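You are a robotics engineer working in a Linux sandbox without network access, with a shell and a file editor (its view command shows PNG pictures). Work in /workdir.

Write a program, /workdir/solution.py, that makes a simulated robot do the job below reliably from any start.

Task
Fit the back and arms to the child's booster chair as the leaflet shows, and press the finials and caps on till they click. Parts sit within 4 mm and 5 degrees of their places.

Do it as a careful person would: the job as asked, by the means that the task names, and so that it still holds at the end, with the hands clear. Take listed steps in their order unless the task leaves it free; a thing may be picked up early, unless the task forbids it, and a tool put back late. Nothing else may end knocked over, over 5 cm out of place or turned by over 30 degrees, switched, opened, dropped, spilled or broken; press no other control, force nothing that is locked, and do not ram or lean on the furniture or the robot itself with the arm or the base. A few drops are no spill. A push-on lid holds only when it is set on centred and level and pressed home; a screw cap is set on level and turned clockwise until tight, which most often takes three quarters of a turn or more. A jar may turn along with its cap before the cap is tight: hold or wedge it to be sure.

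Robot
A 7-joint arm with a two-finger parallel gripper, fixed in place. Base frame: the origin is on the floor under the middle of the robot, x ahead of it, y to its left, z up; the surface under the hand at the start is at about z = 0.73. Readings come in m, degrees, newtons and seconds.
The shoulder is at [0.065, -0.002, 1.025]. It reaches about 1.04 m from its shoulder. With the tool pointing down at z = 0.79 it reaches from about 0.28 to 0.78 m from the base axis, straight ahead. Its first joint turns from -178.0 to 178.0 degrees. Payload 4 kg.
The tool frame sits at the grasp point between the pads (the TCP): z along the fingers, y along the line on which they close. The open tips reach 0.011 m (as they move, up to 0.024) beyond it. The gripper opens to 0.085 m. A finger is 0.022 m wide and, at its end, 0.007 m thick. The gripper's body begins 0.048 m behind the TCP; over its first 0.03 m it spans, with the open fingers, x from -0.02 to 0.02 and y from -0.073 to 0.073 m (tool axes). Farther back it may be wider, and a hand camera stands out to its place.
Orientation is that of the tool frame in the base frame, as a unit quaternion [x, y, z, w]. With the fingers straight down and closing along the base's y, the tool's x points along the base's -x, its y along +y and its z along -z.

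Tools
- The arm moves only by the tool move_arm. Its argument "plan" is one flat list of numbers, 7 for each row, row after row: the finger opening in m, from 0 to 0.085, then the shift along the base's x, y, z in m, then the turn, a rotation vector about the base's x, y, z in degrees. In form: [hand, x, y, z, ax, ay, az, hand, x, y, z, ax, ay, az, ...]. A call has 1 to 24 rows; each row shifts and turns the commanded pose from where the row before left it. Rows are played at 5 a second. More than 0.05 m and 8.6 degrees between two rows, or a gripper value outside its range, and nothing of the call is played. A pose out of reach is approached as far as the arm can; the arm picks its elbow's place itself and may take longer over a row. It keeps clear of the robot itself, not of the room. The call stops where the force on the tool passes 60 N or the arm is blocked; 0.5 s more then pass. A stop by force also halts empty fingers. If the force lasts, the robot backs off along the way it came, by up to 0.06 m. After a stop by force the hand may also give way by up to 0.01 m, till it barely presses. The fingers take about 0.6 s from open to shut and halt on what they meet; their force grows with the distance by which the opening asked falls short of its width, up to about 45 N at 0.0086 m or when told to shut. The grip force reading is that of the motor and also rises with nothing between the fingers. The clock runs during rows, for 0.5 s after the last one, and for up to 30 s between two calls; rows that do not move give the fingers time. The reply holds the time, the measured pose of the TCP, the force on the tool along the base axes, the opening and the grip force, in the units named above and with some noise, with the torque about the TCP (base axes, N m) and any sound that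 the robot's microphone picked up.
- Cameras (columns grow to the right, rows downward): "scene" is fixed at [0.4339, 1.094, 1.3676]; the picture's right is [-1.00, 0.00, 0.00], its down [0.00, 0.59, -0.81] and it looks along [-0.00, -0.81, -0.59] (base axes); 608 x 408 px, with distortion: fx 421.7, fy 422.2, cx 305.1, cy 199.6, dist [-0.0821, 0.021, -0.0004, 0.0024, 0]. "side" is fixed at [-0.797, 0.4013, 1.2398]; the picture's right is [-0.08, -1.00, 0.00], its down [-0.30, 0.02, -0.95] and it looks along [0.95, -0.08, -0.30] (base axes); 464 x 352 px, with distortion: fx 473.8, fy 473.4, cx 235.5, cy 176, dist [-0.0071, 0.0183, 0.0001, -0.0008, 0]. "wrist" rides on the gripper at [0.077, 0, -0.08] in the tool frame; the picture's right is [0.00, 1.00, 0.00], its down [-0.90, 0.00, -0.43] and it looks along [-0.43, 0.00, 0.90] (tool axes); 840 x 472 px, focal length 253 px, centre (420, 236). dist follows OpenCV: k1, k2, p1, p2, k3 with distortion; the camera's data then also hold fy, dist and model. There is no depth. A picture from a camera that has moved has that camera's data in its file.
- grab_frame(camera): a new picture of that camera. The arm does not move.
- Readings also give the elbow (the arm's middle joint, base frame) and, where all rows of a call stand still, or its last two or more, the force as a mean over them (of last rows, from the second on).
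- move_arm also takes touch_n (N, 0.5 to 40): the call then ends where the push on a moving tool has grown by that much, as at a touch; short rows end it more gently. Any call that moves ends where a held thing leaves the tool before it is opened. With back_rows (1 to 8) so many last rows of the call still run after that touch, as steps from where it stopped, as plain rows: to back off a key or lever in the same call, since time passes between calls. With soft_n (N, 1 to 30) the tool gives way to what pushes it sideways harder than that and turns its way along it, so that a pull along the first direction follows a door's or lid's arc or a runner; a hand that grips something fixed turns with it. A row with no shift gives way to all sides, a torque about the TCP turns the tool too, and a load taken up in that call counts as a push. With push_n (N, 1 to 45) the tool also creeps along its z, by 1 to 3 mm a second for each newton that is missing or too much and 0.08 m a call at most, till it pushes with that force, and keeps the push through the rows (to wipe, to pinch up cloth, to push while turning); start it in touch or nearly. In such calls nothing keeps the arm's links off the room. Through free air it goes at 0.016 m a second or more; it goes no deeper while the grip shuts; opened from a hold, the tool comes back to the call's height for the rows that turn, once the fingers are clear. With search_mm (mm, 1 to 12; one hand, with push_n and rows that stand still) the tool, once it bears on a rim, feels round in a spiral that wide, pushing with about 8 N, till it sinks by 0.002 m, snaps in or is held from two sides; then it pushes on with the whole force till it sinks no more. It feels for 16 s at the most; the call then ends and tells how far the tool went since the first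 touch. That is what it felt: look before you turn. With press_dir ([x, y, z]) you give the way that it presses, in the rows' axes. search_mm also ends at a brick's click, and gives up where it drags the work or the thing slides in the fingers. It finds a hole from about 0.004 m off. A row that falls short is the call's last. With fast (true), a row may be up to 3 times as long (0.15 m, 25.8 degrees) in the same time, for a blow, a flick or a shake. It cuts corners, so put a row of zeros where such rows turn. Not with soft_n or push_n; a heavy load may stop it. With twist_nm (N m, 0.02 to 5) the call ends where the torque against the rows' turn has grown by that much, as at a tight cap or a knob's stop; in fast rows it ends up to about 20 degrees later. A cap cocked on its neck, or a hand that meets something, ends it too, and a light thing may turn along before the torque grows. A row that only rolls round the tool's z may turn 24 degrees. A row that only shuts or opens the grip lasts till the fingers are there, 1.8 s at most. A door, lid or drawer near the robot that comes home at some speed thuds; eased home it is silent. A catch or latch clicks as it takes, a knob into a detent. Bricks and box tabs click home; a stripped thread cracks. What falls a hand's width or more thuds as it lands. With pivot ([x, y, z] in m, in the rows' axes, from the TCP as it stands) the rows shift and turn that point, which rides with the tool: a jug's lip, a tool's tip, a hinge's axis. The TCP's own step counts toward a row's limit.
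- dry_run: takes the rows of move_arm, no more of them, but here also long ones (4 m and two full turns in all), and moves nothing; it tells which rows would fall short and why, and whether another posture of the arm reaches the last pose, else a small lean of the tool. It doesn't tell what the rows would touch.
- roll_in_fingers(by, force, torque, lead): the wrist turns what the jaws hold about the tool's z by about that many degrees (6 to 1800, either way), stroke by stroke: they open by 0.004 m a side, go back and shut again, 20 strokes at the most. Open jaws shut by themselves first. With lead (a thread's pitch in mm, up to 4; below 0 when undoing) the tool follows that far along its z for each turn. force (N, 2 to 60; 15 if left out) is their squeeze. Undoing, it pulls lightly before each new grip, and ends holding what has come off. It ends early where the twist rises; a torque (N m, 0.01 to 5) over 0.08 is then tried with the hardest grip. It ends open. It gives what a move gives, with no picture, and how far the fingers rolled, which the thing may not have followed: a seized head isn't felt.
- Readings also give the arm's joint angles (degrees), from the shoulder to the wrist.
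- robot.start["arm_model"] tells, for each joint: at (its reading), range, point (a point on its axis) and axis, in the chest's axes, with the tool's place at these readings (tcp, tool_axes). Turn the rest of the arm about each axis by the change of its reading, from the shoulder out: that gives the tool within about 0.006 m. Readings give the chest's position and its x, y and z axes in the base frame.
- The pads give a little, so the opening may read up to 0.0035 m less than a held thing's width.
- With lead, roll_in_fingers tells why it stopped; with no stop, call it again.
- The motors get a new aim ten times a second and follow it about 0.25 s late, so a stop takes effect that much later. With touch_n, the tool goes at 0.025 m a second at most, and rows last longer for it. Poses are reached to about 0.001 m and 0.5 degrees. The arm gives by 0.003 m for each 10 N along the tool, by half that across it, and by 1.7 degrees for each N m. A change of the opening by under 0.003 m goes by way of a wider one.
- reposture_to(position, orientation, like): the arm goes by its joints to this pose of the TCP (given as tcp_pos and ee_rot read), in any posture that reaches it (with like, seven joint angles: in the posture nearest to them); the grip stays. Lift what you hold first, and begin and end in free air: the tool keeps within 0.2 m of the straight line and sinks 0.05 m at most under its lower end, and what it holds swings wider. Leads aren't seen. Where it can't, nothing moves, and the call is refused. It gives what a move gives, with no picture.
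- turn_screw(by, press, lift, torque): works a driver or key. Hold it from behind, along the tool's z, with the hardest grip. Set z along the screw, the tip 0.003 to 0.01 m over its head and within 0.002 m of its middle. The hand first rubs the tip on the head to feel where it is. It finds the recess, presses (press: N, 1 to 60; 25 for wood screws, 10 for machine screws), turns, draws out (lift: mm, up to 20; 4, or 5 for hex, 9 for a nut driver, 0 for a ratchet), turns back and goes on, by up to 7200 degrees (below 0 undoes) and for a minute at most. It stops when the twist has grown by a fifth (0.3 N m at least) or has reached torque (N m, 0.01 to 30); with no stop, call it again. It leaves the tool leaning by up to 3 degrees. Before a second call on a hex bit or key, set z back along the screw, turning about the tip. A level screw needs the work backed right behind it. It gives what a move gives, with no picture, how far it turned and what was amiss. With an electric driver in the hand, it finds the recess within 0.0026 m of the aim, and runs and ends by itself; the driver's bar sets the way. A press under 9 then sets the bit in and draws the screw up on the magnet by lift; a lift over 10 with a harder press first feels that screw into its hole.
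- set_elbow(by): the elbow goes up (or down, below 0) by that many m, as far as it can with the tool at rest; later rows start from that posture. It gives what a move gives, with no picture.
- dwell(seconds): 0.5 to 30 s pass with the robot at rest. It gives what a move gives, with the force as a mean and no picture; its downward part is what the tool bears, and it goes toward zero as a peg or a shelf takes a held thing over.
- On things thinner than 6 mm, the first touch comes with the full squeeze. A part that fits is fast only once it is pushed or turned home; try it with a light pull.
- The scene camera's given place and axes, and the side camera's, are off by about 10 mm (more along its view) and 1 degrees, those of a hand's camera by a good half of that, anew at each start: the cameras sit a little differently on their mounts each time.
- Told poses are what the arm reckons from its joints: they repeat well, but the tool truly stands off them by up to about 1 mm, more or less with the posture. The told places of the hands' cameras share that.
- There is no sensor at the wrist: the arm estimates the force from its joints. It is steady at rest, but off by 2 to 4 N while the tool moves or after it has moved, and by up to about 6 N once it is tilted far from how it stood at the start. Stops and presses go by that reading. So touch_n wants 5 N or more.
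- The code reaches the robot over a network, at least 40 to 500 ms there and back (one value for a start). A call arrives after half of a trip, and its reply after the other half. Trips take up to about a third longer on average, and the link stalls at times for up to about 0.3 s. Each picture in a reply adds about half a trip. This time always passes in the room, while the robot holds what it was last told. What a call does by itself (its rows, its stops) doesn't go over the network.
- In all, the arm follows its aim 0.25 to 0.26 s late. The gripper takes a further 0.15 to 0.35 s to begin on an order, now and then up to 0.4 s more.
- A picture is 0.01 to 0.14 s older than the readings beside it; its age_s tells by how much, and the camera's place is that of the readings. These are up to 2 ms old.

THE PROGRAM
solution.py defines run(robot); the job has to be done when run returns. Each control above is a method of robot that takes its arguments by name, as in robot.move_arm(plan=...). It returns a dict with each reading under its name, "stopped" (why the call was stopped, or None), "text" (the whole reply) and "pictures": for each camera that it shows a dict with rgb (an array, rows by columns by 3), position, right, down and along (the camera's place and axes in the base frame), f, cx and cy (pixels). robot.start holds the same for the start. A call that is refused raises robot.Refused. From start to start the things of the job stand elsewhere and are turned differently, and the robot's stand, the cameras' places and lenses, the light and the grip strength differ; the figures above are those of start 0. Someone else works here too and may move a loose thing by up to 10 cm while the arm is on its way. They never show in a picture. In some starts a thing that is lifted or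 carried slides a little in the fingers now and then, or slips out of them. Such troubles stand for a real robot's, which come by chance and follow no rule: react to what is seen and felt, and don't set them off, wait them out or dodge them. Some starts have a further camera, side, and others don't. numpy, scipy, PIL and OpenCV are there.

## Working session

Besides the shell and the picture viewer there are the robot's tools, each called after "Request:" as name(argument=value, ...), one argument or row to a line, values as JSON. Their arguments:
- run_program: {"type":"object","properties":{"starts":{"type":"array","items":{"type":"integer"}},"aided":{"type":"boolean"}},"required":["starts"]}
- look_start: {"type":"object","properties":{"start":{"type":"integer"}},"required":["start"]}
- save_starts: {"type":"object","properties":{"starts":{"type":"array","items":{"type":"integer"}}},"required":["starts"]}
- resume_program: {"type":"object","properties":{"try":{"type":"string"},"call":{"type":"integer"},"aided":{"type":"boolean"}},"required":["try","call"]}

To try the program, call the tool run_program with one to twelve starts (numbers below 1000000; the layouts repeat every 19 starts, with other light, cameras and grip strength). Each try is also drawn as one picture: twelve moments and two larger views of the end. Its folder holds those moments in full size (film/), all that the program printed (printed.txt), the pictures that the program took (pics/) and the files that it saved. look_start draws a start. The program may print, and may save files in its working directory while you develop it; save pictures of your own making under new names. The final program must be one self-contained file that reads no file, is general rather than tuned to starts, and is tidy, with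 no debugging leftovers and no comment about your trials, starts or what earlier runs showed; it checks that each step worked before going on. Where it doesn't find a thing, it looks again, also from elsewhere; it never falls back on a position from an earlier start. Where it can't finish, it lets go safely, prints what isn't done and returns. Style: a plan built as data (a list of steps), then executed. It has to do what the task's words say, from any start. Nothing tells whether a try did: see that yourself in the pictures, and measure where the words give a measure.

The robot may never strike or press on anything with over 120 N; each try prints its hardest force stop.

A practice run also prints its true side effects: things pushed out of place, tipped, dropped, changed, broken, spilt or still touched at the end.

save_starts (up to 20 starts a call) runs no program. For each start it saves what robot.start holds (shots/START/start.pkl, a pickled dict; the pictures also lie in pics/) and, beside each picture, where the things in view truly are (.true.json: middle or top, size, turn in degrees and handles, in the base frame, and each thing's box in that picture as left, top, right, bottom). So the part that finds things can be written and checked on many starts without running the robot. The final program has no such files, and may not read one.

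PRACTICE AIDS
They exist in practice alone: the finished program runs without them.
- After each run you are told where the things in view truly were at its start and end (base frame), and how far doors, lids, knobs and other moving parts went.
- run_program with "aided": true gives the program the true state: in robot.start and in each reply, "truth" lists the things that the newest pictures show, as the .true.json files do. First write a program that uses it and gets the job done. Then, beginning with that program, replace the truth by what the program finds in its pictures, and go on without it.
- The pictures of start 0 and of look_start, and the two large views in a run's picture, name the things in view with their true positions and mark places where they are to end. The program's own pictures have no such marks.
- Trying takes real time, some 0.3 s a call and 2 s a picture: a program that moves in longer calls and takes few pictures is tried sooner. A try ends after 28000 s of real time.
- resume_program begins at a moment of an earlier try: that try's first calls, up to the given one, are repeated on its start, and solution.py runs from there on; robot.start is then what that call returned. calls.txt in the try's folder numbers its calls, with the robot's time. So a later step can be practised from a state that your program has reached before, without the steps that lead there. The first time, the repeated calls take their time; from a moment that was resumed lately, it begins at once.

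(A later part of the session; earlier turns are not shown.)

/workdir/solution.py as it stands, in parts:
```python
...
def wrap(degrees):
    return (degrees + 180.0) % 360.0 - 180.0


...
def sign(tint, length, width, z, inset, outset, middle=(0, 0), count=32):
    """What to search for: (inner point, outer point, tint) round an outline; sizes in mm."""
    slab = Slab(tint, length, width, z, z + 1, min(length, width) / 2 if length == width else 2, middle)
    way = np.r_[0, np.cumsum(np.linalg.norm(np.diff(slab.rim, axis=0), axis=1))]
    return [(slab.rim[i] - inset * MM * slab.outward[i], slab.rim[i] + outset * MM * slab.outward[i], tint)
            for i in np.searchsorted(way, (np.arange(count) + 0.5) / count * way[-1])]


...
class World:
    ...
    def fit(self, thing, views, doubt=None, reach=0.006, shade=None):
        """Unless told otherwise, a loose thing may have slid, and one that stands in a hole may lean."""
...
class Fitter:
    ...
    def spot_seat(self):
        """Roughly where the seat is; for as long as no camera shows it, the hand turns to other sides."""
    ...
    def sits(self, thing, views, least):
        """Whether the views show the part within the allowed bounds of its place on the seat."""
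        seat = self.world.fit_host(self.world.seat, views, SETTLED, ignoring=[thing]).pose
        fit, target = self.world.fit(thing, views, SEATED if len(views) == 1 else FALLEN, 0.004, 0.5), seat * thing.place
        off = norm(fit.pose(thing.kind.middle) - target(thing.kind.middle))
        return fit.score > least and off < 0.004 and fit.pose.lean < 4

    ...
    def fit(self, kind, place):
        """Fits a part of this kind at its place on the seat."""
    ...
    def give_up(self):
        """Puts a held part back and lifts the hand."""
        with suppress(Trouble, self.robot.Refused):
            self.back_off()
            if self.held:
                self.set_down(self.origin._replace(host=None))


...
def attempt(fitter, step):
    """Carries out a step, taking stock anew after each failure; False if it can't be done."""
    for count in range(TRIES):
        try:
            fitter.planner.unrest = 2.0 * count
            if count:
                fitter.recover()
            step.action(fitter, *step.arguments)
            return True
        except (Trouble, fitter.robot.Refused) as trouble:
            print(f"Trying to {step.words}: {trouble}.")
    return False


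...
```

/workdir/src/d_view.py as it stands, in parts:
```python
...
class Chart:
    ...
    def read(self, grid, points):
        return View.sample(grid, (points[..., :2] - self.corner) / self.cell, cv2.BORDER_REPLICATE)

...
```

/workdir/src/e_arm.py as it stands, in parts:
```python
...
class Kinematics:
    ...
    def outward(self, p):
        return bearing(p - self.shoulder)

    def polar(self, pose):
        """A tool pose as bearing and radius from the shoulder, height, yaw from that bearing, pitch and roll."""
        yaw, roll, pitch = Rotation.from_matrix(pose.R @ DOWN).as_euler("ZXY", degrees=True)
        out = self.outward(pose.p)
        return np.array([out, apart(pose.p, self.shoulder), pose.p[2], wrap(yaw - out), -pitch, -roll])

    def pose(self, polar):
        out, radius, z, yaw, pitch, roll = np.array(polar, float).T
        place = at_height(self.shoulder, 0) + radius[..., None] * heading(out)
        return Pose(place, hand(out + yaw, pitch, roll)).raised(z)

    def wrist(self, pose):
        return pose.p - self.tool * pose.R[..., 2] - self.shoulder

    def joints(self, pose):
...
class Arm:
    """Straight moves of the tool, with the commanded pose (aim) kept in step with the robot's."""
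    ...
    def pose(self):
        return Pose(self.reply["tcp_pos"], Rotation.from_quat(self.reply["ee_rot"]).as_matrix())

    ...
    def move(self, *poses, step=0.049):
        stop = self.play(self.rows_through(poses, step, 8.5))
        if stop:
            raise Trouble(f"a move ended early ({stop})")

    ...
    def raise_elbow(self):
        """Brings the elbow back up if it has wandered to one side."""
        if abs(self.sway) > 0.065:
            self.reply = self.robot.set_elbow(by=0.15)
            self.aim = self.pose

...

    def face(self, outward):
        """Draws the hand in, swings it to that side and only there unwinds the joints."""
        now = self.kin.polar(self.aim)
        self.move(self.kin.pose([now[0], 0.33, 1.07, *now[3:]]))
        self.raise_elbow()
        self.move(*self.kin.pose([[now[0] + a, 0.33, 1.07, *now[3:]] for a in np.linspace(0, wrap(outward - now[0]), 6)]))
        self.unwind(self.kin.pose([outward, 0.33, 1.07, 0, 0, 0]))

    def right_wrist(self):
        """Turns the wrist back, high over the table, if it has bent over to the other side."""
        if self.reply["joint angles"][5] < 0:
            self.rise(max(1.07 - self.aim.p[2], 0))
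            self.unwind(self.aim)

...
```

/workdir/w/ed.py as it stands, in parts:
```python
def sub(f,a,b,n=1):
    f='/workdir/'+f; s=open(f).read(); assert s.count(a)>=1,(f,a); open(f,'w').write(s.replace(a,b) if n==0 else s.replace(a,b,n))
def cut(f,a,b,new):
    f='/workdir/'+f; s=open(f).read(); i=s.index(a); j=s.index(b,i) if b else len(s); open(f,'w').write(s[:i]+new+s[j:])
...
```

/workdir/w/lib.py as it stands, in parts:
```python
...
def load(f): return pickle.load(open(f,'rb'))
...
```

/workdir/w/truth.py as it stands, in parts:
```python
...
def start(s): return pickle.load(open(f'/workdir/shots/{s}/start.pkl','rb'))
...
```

```bash
cd /workdir && cat runs/053_start253/calls.txt; cat runs/053_start143/calls.txt; grep -h "repo" runs/0[45]*/dev.txt | cut -c1-250 | awk '{ if (NF>26) print }' | head; grep -h "repo" runs/0[45]*/dev.txt | wc -l
```

```text
1 1.0 s move_arm
2 3.0 s set_elbow
3 7.1 s move_arm
4 9.0 s move_arm
5 21.0 s reposture_to
1 0.9 s move_arm
2 3.5 s set_elbow
3 8.2 s move_arm
4 10.7 s move_arm
5 22.2 s reposture_to
56
```

View /workdir/runs/053_start253/film.png

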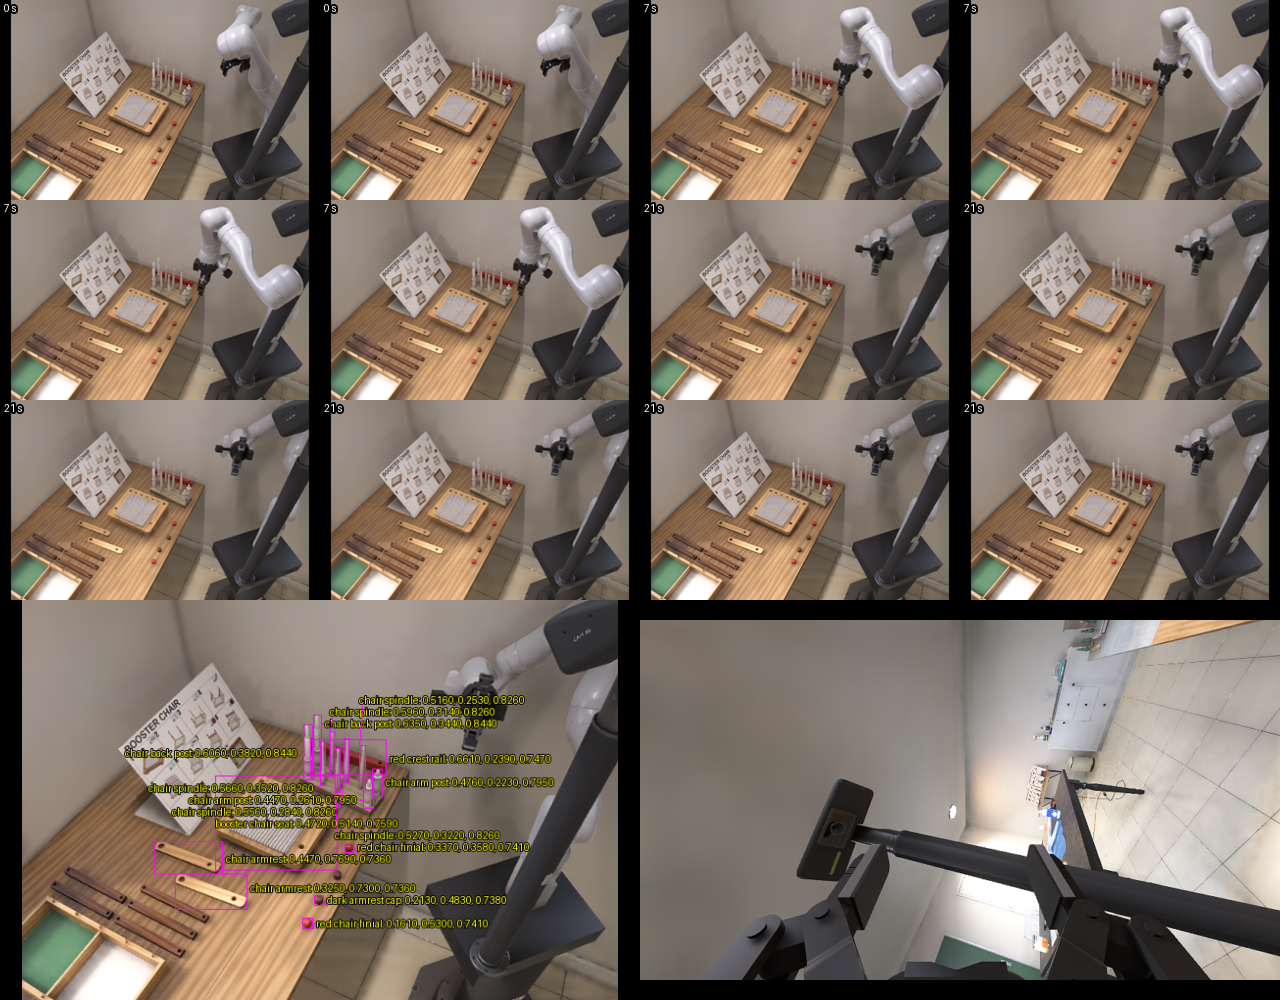

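```bash
cd /workdir && cat > w/postures.py <<'EOF'
import pickle, glob, numpy as np, os, sys
sys.path.insert(0,'/workdir/w')
import runpy
src=''.join(open(f).read() for f in sorted(glob.glob('/workdir/src/*.py')))
G={}; exec(src,G)
seen={}
for f in sorted(glob.glob('/workdir/shots/*/start.pkl'), key=lambda f:int(f.split('/')[-2])):
    n=int(f.split('/')[-2]); s=pickle.load(open(f,'rb'))
    kin=G['Kinematics'](s); P=G['Pose'](s['tcp_pos'],G['Rotation'].from_quat(s['ee_rot']).as_matrix())
    sway=(s['elbow']-kin.shoulder)@G['heading'](G['bearing'](kin.wrist(P))+90)
    print(n, n%19, np.round(s['joint angles']).astype(int).tolist(), np.round(kin.polar(P)[:4],2).tolist(), int(sway*1000))
EOF
python3 w/postures.py | head -60; grep -h "repo" runs/0[345]*/dev.txt | grep -v "\[ *-\?[0-9]* *-\?[01] *-\?[01] *-\?[01]\] F" | cut -c1-220 | head
```

```text
0 0 [63, 18, 0, 91, 0, 71, 116] [63.66, 0.43, 1.01, 116.34] -6
1 1 [-15, 17, -52, 84, 14, 86, 142] [23.71, 0.39, 1.1, 156.17] -80
2 2 [34, 15, -5, 78, 1, 87, 142] [37.37, 0.42, 1.11, 142.63] -11
3 3 [-28, 23, -64, 80, 20, 90, 145] [15.48, 0.4, 1.11, 164.52] -112
4 4 [23, 28, -16, 77, 7, 76, 142] [32.54, 0.49, 1.01, 147.46] -38
5 5 [92, 22, -1, 84, 0, 75, 87] [92.69, 0.46, 1.02, 87.31] -8
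6 6 [72, 6, 0, 90, 0, 84, 108] [72.52, 0.35, 1.1, 107.59] -6
7 7 [-30, 25, -71, 80, 24, 91, 142] [14.97, 0.4, 1.11, 165.15] -130
8 8 [-49, 28, -84, 86, 28, 91, 146] [4.75, 0.37, 1.1, 175.02] -159
9 9 [-20, 24, -61, 88, 21, 81, 138] [21.67, 0.4, 1.05, 158.33] -115
10 10 [72, 19, 0, 88, 0, 73, 107] [72.89, 0.44, 1.02, 107.11] -6
11 11 [87, 20, -3, 88, 1, 72, 90] [89.42, 0.44, 1.01, 90.58] -10
12 12 [-130, -24, -83, 102, -24, 82, -128] [-17.79, 0.32, 1.05, -162.21] 167
13 13 [122, -43, 86, 97, 43, 88, 141] [-4.37, 0.4, 1.02, -175.52] -220
14 14 [74, 20, 0, 90, 0, 71, 107] [73.53, 0.44, 1.01, 106.47] -5
15 15 [62, 18, 0, 91, 0, 70, 118] [62.03, 0.43, 1.01, 117.97] -6
16 16 [62, 18, 0, 89, 0, 74, 118] [62.39, 0.43, 1.03, 117.72] -5
17 17 [42, 44, 87, 94, -44, 85, -132] [-5.28, 0.44, 0.98, -174.72] 210
18 18 [82, 19, 0, 76, 0, 85, 98] [82.06, 0.45, 1.09, 97.94] -6
```

```bash
cd /workdir && for f in runs/0[345]*/dev.txt; do l=$(grep -m1 " move " $f | sed 's/.*\] \[ *\(-\?[0-9]*\) *\(-\?[0-9]*\) .*/\1 \2/'); n=$(echo $f | sed 's/.*start\([0-9]*\).*/\1/'); if head -1 $f | grep -q survey; then echo "$((n%19)) $n $l"; fi; done | sort -n -u -k1,1 -k2,2 | awk '{a[$1]=a[$1]" "$2":"$3} END{for(k in a) print k, a[k]}' | sort -n
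```

```text
0  114:58 133:7 152:65 171:59 190:58 209:11 228:-8 247:30
1  115:-2 134:51 153:21 172:35 191:87 210:60 229:87 248:24
2  116:20 135:38 154:49 173:94 192:13 211:68 230:74 249:68
3  155:45 174:84 193:-7 212:70 250:22
4  118:-12 137:72 156:6 175:-12 194:27 213:86 251:73
5  157:45 176:82 195:76 214:70 252:22
6  139:10 158:33 177:45 196:15 215:70 253:8
7  121:-36 159:36 178:-7 197:13 216:-31 254:20
8  141:22 160:25 179:82 198:-1 217:41 255:80
9  123:7 161:44 180:48 199:3 218:38 256:24
10  124:31 143:5 162:41 181:50 200:0 219:32 257:52
11  163:50 182:77 201:76 220:58 239:77
12  164:73 183:68 202:61 221:21
13  127:8 146:47 165:18 184:0 203:-24 222:64 241:55
14  128:4 147:44 166:5 185:-10 204:62 223:61 242:33
15  129:78 148:78 167:23 186:52 205:32 224:3 243:24
16  168:41 187:75 206:-1 225:-3 244:8
17  131:19 150:-24 169:-18 188:33 207:-27 226:-37 245:32
18  132:40 151:76 170:30 189:87 208:8 227:67 246:37
```

```bash
cd /workdir && cp -r src w/src_old13 && cd w && cat ed.py && python3 - <<'EOF'
from ed import *
cut(E, '    def face(self, outward):', '    def right_wrist(self):', '''    def face(self, outward):
        """Draws the hand in, rolls it away from its stop, swings it to that side and only there unwinds the joints."""
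        (out, _, _, yaw, *lean), spin = self.kin.polar(self.aim), self.reply["joint angles"][6]
        yaw -= 80 * np.sign(spin) * (abs(spin) > 120)
        for swing in ([0], np.linspace(0, wrap(outward - out), 6)):
            self.move(*self.kin.pose([[out + angle, 0.33, 1.07, yaw, *lean] for angle in swing]))
            self.raise_elbow()
        self.unwind(self.kin.pose([outward, 0.33, 1.07, 0, 0, 0]))

''')
EOF
cd ..; sed -n '/def face/,/def right_wrist/p' src/e_arm.py; cat > w/exp_face.py <<'EOF'


def run(robot):
    f = Fitter(robot); arm = f.arm; kin = arm.kin
    show = lambda w: print(w, np.round(arm.reply['joint angles']).astype(int).tolist(), int(arm.sway * 1000), arm.reply.get('stopped'), arm.reply['time'], end=' | ')
    show('start')
    u = Arm.unwind
    def unwind(self, pose): show('before'); u(self, pose); show('after')
    Arm.unwind = unwind
    arm.face(kin.outward(f.spot_seat()))
EOF
cat src/*.py w/exp_face.py > solution.py
```

```text
def sub(f,a,b,n=1):
    f='/workdir/'+f; s=open(f).read(); assert s.count(a)>=1,(f,a); open(f,'w').write(s.replace(a,b) if n==0 else s.replace(a,b,n))
def cut(f,a,b,new):
    f='/workdir/'+f; s=open(f).read(); i=s.index(a); j=s.index(b,i) if b else len(s); open(f,'w').write(s[:i]+new+s[j:])
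A,B,C,D,E,F,G,H=['src/'+n+'.py' for n in 'a_core b_shapes c_parts d_view e_arm f_world g_plan h_job'.split()]
    def face(self, outward):
        """Draws the hand in, rolls it away from its stop, swings it to that side and only there unwinds the joints."""
        (out, _, _, yaw, *lean), spin = self.kin.polar(self.aim), self.reply["joint angles"][6]
        yaw -= 80 * np.sign(spin) * (abs(spin) > 120)
        for swing in ([0], np.linspace(0, wrap(outward - out), 6)):
            self.move(*self.kin.pose([[out + angle, 0.33, 1.07, yaw, *lean] for angle in swing]))
            self.raise_elbow()
        self.unwind(self.kin.pose([outward, 0.33, 1.07, 0, 0, 0]))

    def right_wrist(self):
```

Request:
run_program(
  starts=[253,143,121,226,193,203],
  aided=true,
)

```text
start 253: the program ran to its end; ended at 16 s after 7 calls; force stops 0; side effects: none; picture: runs/054_start253/film.png
truly, at the start (base frame, m): booster chair seat middle [0.472, 0.514, 0.759], turned -137.0 degrees; chair back post middle [0.635, 0.344, 0.844], turned -53.0 degrees; chair back post middle [0.606, 0.382, 0.844], turned -53.0 degrees; chair arm post middle [0.476, 0.223, 0.795], turned -53.0 degrees; chair arm post middle [0.447, 0.261, 0.795], turned -53.0 degrees; chair spindle middle [0.596, 0.314, 0.826], turned -53.0 degrees; chair spindle middle [0.566, 0.352, 0.826], turned -53.0 degrees; chair spindle middle [0.556, 0.284, 0.826], turned -53.0 degrees; chair spindle middle [0.527, 0.322, 0.826], turned -53.0 degrees; chair spindle middle [0.516, 0.253, 0.826], turned -53.0 degrees; chair armrest middle [0.447, 0.769, 0.736], turned -42.0 degrees; chair armrest middle [0.325, 0.73, 0.736], turned -41.0 degrees; red crest rail middle [0.661, 0.239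, 0.747], turned -135.0 degrees; red chair finial middle [0.337, 0.358, 0.741], turned -47.0 degrees; red chair finial middle [0.161, 0.53, 0.741], turned 78.0 degrees; dark armrest cap middle [0.213, 0.483, 0.738], turned 17.0 degrees
truly, at the end (base frame, m): booster chair seat middle [0.472, 0.514, 0.759], turned -137.0 degrees; chair back post middle [0.635, 0.344, 0.844], turned -53.0 degrees; chair back post middle [0.606, 0.382, 0.844], turned -53.0 degrees; chair arm post middle [0.476, 0.223, 0.795], turned -53.0 degrees; chair arm post middle [0.447, 0.261, 0.795], turned -53.0 degrees; chair spindle middle [0.596, 0.314, 0.826], turned -53.0 degrees; chair spindle middle [0.566, 0.352, 0.826], turned -53.0 degrees; chair spindle middle [0.556, 0.284, 0.826], turned -53.0 degrees; chair spindle middle [0.527, 0.322, 0.826], turned -53.0 degrees; chair spindle middle [0.516, 0.253, 0.826], turned -53.0 degrees; chair armrest middle [0.447, 0.769, 0.736], turned -42.0 degrees; chair armrest middle [0.325, 0.73, 0.736], turned -41.0 degrees; red crest rail middle [0.661, 0.239, 0.747], turned -135.0 degrees; red chair finial middle [0.337, 0.358, 0.741], turned -47.0 degrees; red chair finial middle [0.161, 0.53, 0.741], turned 78.0 degrees; dark armrest cap middle [0.213, 0.483, 0.738], turned 17.0 degrees
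start [-110, -38, -78, 112, -38, 79, -137] 235 None 0.0 | before [-99, -4, -148, 98, -2, 78, -100] 30 None 8.3 | after [50, 3, -5, 99, 0, 78, 0] -7 None 15.8 |

start 143: the program ran to its end; ended at 18 s after 7 calls; force stops 0; side effects: none; picture: runs/054_start143/film.png
truly, at the start (base frame, m): booster chair seat middle [0.404, 0.454, 0.759], turned -43.0 degrees; chair back post middle [0.601, 0.31, 0.844], turned -47.0 degrees; chair back post middle [0.568, 0.345, 0.844], turned -47.0 degrees; chair arm post middle [0.455, 0.173, 0.795], turned -47.0 degrees; chair arm post middle [0.422, 0.208, 0.795], turned -47.0 degrees; chair spindle middle [0.564, 0.276, 0.826], turned -47.0 degrees; chair spindle middle [0.531, 0.311, 0.826], turned -47.0 degrees; chair spindle middle [0.528, 0.241, 0.826], turned -47.0 degrees; chair spindle middle [0.495, 0.276, 0.826], turned -47.0 degrees; chair spindle middle [0.492, 0.207, 0.826], turned -47.0 degrees; chair armrest middle [0.325, 0.621, 0.736], turned -43.0 degrees; chair armrest middle [0.124, 0.577, 0.736], turned 111.0 degrees; red crest rail middle [0.596, 0.193, 0.747], turned -134.0 degrees; red chair finial middle [0.191, 0.388, 0.741], turned -158.0 degrees; red chair finial middle [0.437, 0.658, 0.741], turned -84.0 degrees; dark armrest cap middle [0.195, 0.496, 0.738], turned 85.0 degrees
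truly, at the end (base frame, m): booster chair seat middle [0.404, 0.454, 0.759], turned -43.0 degrees; chair back post middle [0.601, 0.31, 0.844], turned -47.0 degrees; chair back post middle [0.568, 0.345, 0.844], turned -47.0 degrees; chair arm post middle [0.455, 0.173, 0.795], turned -47.0 degrees; chair arm post middle [0.422, 0.208, 0.795], turned -47.0 degrees; chair spindle middle [0.564, 0.276, 0.826], turned -47.0 degrees; chair spindle middle [0.531, 0.311, 0.826], turned -47.0 degrees; chair spindle middle [0.528, 0.241, 0.826], turned -47.0 degrees; chair spindle middle [0.495, 0.276, 0.826], turned -47.0 degrees; chair spindle middle [0.492, 0.207, 0.826], turned -47.0 degrees; chair armrest middle [0.325, 0.621, 0.736], turned -43.0 degrees; chair armrest middle [0.124, 0.577, 0.736], turned 111.0 degrees; red crest rail middle [0.596, 0.193, 0.747], turned -134.0 degrees; red chair finial middle [0.191, 0.388, 0.741], turned -158.0 degrees; red chair finial middle [0.437, 0.658, 0.741], turned -84.0 degrees; dark armrest cap middle [0.195, 0.496, 0.738], turned 85.0 degrees
start [-110, -35, -70, 98, -32, 94, -139] 224 None 0.0 | before [-99, -4, -146, 98, -3, 78, -98] 30 None 10.0 | after [51, 3, -3, 99, 0, 78, 0] -7 None 17.8 |

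start 121: the program ran to its end; ended at 10 s after 6 calls; force stops 0; side effects: none; picture: runs/054_start121/film.png
truly, at the start (base frame, m): booster chair seat middle [0.711, 0.098, 0.759], turned -91.0 degrees; chair back post middle [0.785, -0.119, 0.844], turned -74.0 degrees; chair back post middle [0.771, -0.073, 0.844], turned -74.0 degrees; chair arm post middle [0.593, -0.175, 0.795], turned -74.0 degrees; chair arm post middle [0.579, -0.129, 0.795], turned -74.0 degrees; chair spindle middle [0.737, -0.133, 0.826], turned -74.0 degrees; chair spindle middle [0.723, -0.087, 0.826], turned -74.0 degrees; chair spindle middle [0.689, -0.147, 0.826], turned -74.0 degrees; chair spindle middle [0.675, -0.101, 0.826], turned -74.0 degrees; chair spindle middle [0.641, -0.161, 0.826], turned -74.0 degrees; chair armrest middle [0.777, 0.274, 0.736], turned -82.0 degrees; chair armrest middle [0.698, 0.355, 0.736], turned -83.0 degrees; red crest rail middle [0.649, -0.241, 0.747], turned -6.0 degrees; red chair finial middle [0.546, 0.075, 0.741], turned -172.0 degrees; red chair finial middle [0.513, 0.266, 0.741], turned -114.0 degrees; dark armrest cap middle [0.495, -0.042, 0.738], turned 122.0 degrees
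truly, at the end (base frame, m): booster chair seat middle [0.711, 0.098, 0.759], turned -91.0 degrees; chair back post middle [0.785, -0.119, 0.844], turned -74.0 degrees; chair back post middle [0.771, -0.073, 0.844], turned -74.0 degrees; chair arm post middle [0.593, -0.175, 0.795], turned -74.0 degrees; chair arm post middle [0.579, -0.129, 0.795], turned -74.0 degrees; chair spindle middle [0.737, -0.133, 0.826], turned -74.0 degrees; chair spindle middle [0.723, -0.087, 0.826], turned -74.0 degrees; chair spindle middle [0.689, -0.147, 0.826], turned -74.0 degrees; chair spindle middle [0.675, -0.101, 0.826], turned -74.0 degrees; chair spindle middle [0.641, -0.161, 0.826], turned -74.0 degrees; chair armrest middle [0.777, 0.274, 0.736], turned -82.0 degrees; chair armrest middle [0.698, 0.355, 0.736], turned -83.0 degrees; red crest rail middle [0.649, -0.241, 0.747], turned -6.0 degrees; red chair finial middle [0.546, 0.075, 0.741], turned -172.0 degrees; red chair finial middle [0.513, 0.266, 0.741], turned -114.0 degrees; dark armrest cap middle [0.495, -0.042, 0.738], turned 122.0 degrees
start [-26, 2, 10, 98, 0, 80, -144] -3 None 0.0 | before [-4, 4, -13, 99, 1, 78, -66] -10 None 5.8 | after [2, 3, -6, 99, 1, 78, 0] -7 None 9.8 |

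start 226: the program ran to its end; ended at 12 s after 6 calls; force stops 0; side effects: none; picture: runs/054_start226/film.png
truly, at the start (base frame, m): booster chair seat middle [0.687, 0.089, 0.759], turned -171.0 degrees; chair back post middle [0.716, -0.145, 0.844], turned -89.0 degrees; chair back post middle [0.715, -0.097, 0.844], turned -89.0 degrees; chair arm post middle [0.516, -0.149, 0.795], turned -89.0 degrees; chair arm post middle [0.515, -0.101, 0.795], turned -89.0 degrees; chair spindle middle [0.666, -0.146, 0.826], turned -89.0 degrees; chair spindle middle [0.665, -0.098, 0.826], turned -89.0 degrees; chair spindle middle [0.616, -0.147, 0.826], turned -89.0 degrees; chair spindle middle [0.615, -0.099, 0.826], turned -89.0 degrees; chair spindle middle [0.566, -0.148, 0.826], turned -89.0 degrees; chair armrest middle [0.62, 0.267, 0.736], turned -96.0 degrees; chair armrest middle [0.717, 0.348, 0.736], turned 80.0 degrees; red crest rail middle [0.582, -0.227, 0.747], turned 2.0 degrees; red chair finial middle [0.557, 0.388, 0.741], turned -176.0 degrees; red chair finial middle [0.469, 0.067, 0.741], turned 132.0 degrees; dark armrest cap middle [0.392, 0.105, 0.738], turned -171.0 degrees
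truly, at the end (base frame, m): booster chair seat middle [0.687, 0.089, 0.759], turned -171.0 degrees; chair back post middle [0.716, -0.145, 0.844], turned -89.0 degrees; chair back post middle [0.715, -0.097, 0.844], turned -89.0 degrees; chair arm post middle [0.516, -0.149, 0.795], turned -89.0 degrees; chair arm post middle [0.515, -0.101, 0.795], turned -89.0 degrees; chair spindle middle [0.666, -0.146, 0.826], turned -89.0 degrees; chair spindle middle [0.665, -0.098, 0.826], turned -89.0 degrees; chair spindle middle [0.616, -0.147, 0.826], turned -89.0 degrees; chair spindle middle [0.615, -0.099, 0.826], turned -89.0 degrees; chair spindle middle [0.566, -0.148, 0.826], turned -89.0 degrees; chair armrest middle [0.62, 0.267, 0.736], turned -96.0 degrees; chair armrest middle [0.717, 0.348, 0.736], turned 80.0 degrees; red crest rail middle [0.582, -0.227, 0.747], turned 2.0 degrees; red chair finial middle [0.557, 0.388, 0.741], turned -176.0 degrees; red chair finial middle [0.469, 0.067, 0.741], turned 132.0 degrees; dark armrest cap middle [0.392, 0.105, 0.738], turned -171.0 degrees
start [-23, 5, 16, 109, -2, 66, -140] 4 None 0.0 | before [1, 4, -10, 99, 1, 78, -64] -9 None 7.6 | after [7, 3, -2, 99, 0, 78, 0] -5 None 11.8 |

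start 193: the program ran to its end; ended at 12 s after 6 calls; force stops 0; side effects: none; picture: runs/054_start193/film.png
truly, at the start (base frame, m): booster chair seat middle [0.488, 0.411, 0.759], turned -46.0 degrees; chair back post middle [0.673, 0.278, 0.844], turned -48.0 degrees; chair back post middle [0.641, 0.314, 0.844], turned -48.0 degrees; chair arm post middle [0.525, 0.144, 0.795], turned -48.0 degrees; chair arm post middle [0.492, 0.18, 0.795], turned -48.0 degrees; chair spindle middle [0.636, 0.245, 0.826], turned -48.0 degrees; chair spindle middle [0.604, 0.28, 0.826], turned -48.0 degrees; chair spindle middle [0.599, 0.211, 0.826], turned -48.0 degrees; chair spindle middle [0.567, 0.247, 0.826], turned -48.0 degrees; chair spindle middle [0.562, 0.178, 0.826], turned -48.0 degrees; chair armrest middle [0.246, 0.519, 0.736], turned 58.0 degrees; chair armrest middle [0.407, 0.65, 0.736], turned -25.0 degrees; red crest rail middle [0.736, 0.227, 0.747], turned 57.0 degrees; red chair finial middle [0.328, 0.321, 0.741], turned 69.0 degrees; red chair finial middle [0.414, 0.25, 0.741], turned -32.0 degrees; dark armrest cap middle [0.236, 0.374, 0.738], turned 167.0 degrees
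truly, at the end (base frame, m): booster chair seat middle [0.488, 0.411, 0.759], turned -46.0 degrees; chair back post middle [0.673, 0.278, 0.844], turned -48.0 degrees; chair back post middle [0.641, 0.314, 0.844], turned -48.0 degrees; chair arm post middle [0.525, 0.144, 0.795], turned -48.0 degrees; chair arm post middle [0.492, 0.18, 0.795], turned -48.0 degrees; chair spindle middle [0.636, 0.245, 0.826], turned -48.0 degrees; chair spindle middle [0.604, 0.28, 0.826], turned -48.0 degrees; chair spindle middle [0.599, 0.211, 0.826], turned -48.0 degrees; chair spindle middle [0.567, 0.247, 0.826], turned -48.0 degrees; chair spindle middle [0.562, 0.178, 0.826], turned -48.0 degrees; chair armrest middle [0.246, 0.519, 0.736], turned 58.0 degrees; chair armrest middle [0.407, 0.65, 0.736], turned -25.0 degrees; red crest rail middle [0.736, 0.227, 0.747], turned 57.0 degrees; red chair finial middle [0.328, 0.321, 0.741], turned 69.0 degrees; red chair finial middle [0.414, 0.25, 0.741], turned -32.0 degrees; dark armrest cap middle [0.236, 0.374, 0.738], turned 167.0 degrees
start [45, 30, 80, 99, -30, 77, -140] 162 None 0.0 | before [77, 3, 38, 100, -1, 78, -90] 8 None 6.2 | after [48, 3, 7, 99, 0, 78, 1] -2 None 11.6 |

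start 203: the program ran to its end; ended at 13 s after 6 calls; force stops 0; side effects: none; picture: runs/054_start203/film.png
truly, at the start (base frame, m): booster chair seat middle [0.535, 0.451, 0.759], turned 47.0 degrees; chair back post middle [0.637, 0.234, 0.844], turned -48.0 degrees; chair back post middle [0.605, 0.27, 0.844], turned -48.0 degrees; chair arm post middle [0.488, 0.1, 0.795], turned -48.0 degrees; chair arm post middle [0.456, 0.136, 0.795], turned -48.0 degrees; chair spindle middle [0.599, 0.2, 0.826], turned -48.0 degrees; chair spindle middle [0.567, 0.236, 0.826], turned -48.0 degrees; chair spindle middle [0.562, 0.167, 0.826], turned -48.0 degrees; chair spindle middle [0.53, 0.203, 0.826], turned -48.0 degrees; chair spindle middle [0.525, 0.134, 0.826], turned -48.0 degrees; chair armrest middle [0.465, 0.631, 0.736], turned 136.0 degrees; chair armrest middle [0.389, 0.668, 0.736], turned -36.0 degrees; red crest rail middle [0.753, 0.187, 0.747], turned 52.0 degrees; red chair finial middle [0.594, 0.079, 0.741], turned 140.0 degrees; red chair finial middle [0.327, 0.329, 0.741], turned -106.0 degrees; dark armrest cap middle [0.647, 0.326, 0.738], turned 67.0 degrees
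truly, at the end (base frame, m): booster chair seat middle [0.535, 0.451, 0.759], turned 47.0 degrees; chair back post middle [0.637, 0.234, 0.844], turned -48.0 degrees; chair back post middle [0.605, 0.27, 0.844], turned -48.0 degrees; chair arm post middle [0.488, 0.1, 0.795], turned -48.0 degrees; chair arm post middle [0.456, 0.136, 0.795], turned -48.0 degrees; chair spindle middle [0.599, 0.2, 0.826], turned -48.0 degrees; chair spindle middle [0.567, 0.236, 0.826], turned -48.0 degrees; chair spindle middle [0.562, 0.167, 0.826], turned -48.0 degrees; chair spindle middle [0.53, 0.203, 0.826], turned -48.0 degrees; chair spindle middle [0.525, 0.134, 0.826], turned -48.0 degrees; chair armrest middle [0.465, 0.631, 0.736], turned 136.0 degrees; chair armrest middle [0.389, 0.668, 0.736], turned -36.0 degrees; red crest rail middle [0.753, 0.187, 0.747], turned 52.0 degrees; red chair finial middle [0.594, 0.079, 0.741], turned 140.0 degrees; red chair finial middle [0.327, 0.329, 0.741], turned -106.0 degrees; dark armrest cap middle [0.647, 0.326, 0.738], turned 67.0 degrees
start [-3, 2, 23, 104, -1, 74, -154] 0 None 0.0 | before [29, 3, -13, 99, 1, 78, -77] -10 None 8.1 | after [35, 3, -6, 99, 0, 78, 0] -7 None 13.1 |
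```

```bash
cd /workdir/w && python3 - <<'EOF'
from ed import *
sub(H, "return fit.score > least and off < 0.004 and fit.pose.lean < 4", "return fit.score > least and off < 0.004 and fit.pose.lean < (4 if thing.kind.round else 7)")
sub(H, "except (Trouble, fitter.robot.Refused) as trouble:", "except (Trouble, ValueError, fitter.robot.Refused) as trouble:")
sub(H, "with suppress(Trouble, self.robot.Refused):", "with suppress(Trouble, ValueError, self.robot.Refused):")
EOF
cd ..; cat src/*.py > solution.py; cp solution.py w/final_v2.py; python3 -c "import runpy; runpy.run_path('solution.py')"; cat w/ends.py; head -40 src/a_core.py
```

```text
import sys,glob,cv2,json,numpy as np,re
from mont import mont
ims=[]
for d in sorted(glob.glob(f'/workdir/runs/{sys.argv[1]}_start*')):
    f=sorted(glob.glob(d+'/pics/*_wrist.png'))[-2]; im=cv2.imread(f)
    b,g,r=[c.astype(int) for c in cv2.split(im)]; m=((r>1.9*g)&(r>1.9*b)&(r>70)).astype(np.uint8); n,l,st,c=cv2.connectedComponentsWithStats(cv2.dilate(m,np.ones((5,5))))
    x,y=c[1+st[1:,4].argmax()].astype(int) if n>1 else (420,236)
    x0=int(np.clip(x-150,0,840-300)); y0=int(np.clip(y-90,0,472-260)); im=im[y0:y0+260,x0:x0+300].copy()
    cv2.putText(im,d.split('start')[1],(4,18),0,0.6,(0,255,255),2); ims.append(im)
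mont(ims,'/workdir/w/a.png',cols=5,scale=1.0)
from collections import namedtuple
from contextlib import contextmanager, suppress
from copy import copy
from itertools import islice, product

import cv2
import numpy as np
from scipy.spatial.transform import Rotation

UP = np.array([0.0, 0.0, 1.0])
DOWN = np.diag([1.0, -1.0, -1.0])
MM = 0.001


class Trouble(Exception):
    """A step did not work out."""


class Slipped(Trouble):
    """The part is no longer between the fingers."""


class NoWay(Trouble):
    """The hand cannot get there; it has not moved."""


# --------------------------------------------------------------------------- geometry

def heading(degrees):
    a = np.radians(degrees)
    return np.stack([np.cos(a), np.sin(a), np.zeros_like(a)], -1)


def bearing(v):
    return np.degrees(np.arctan2(v[..., 1], v[..., 0]))


def wrap(degrees):
    return (degrees + 180.0) % 360.0 - 180.0
```

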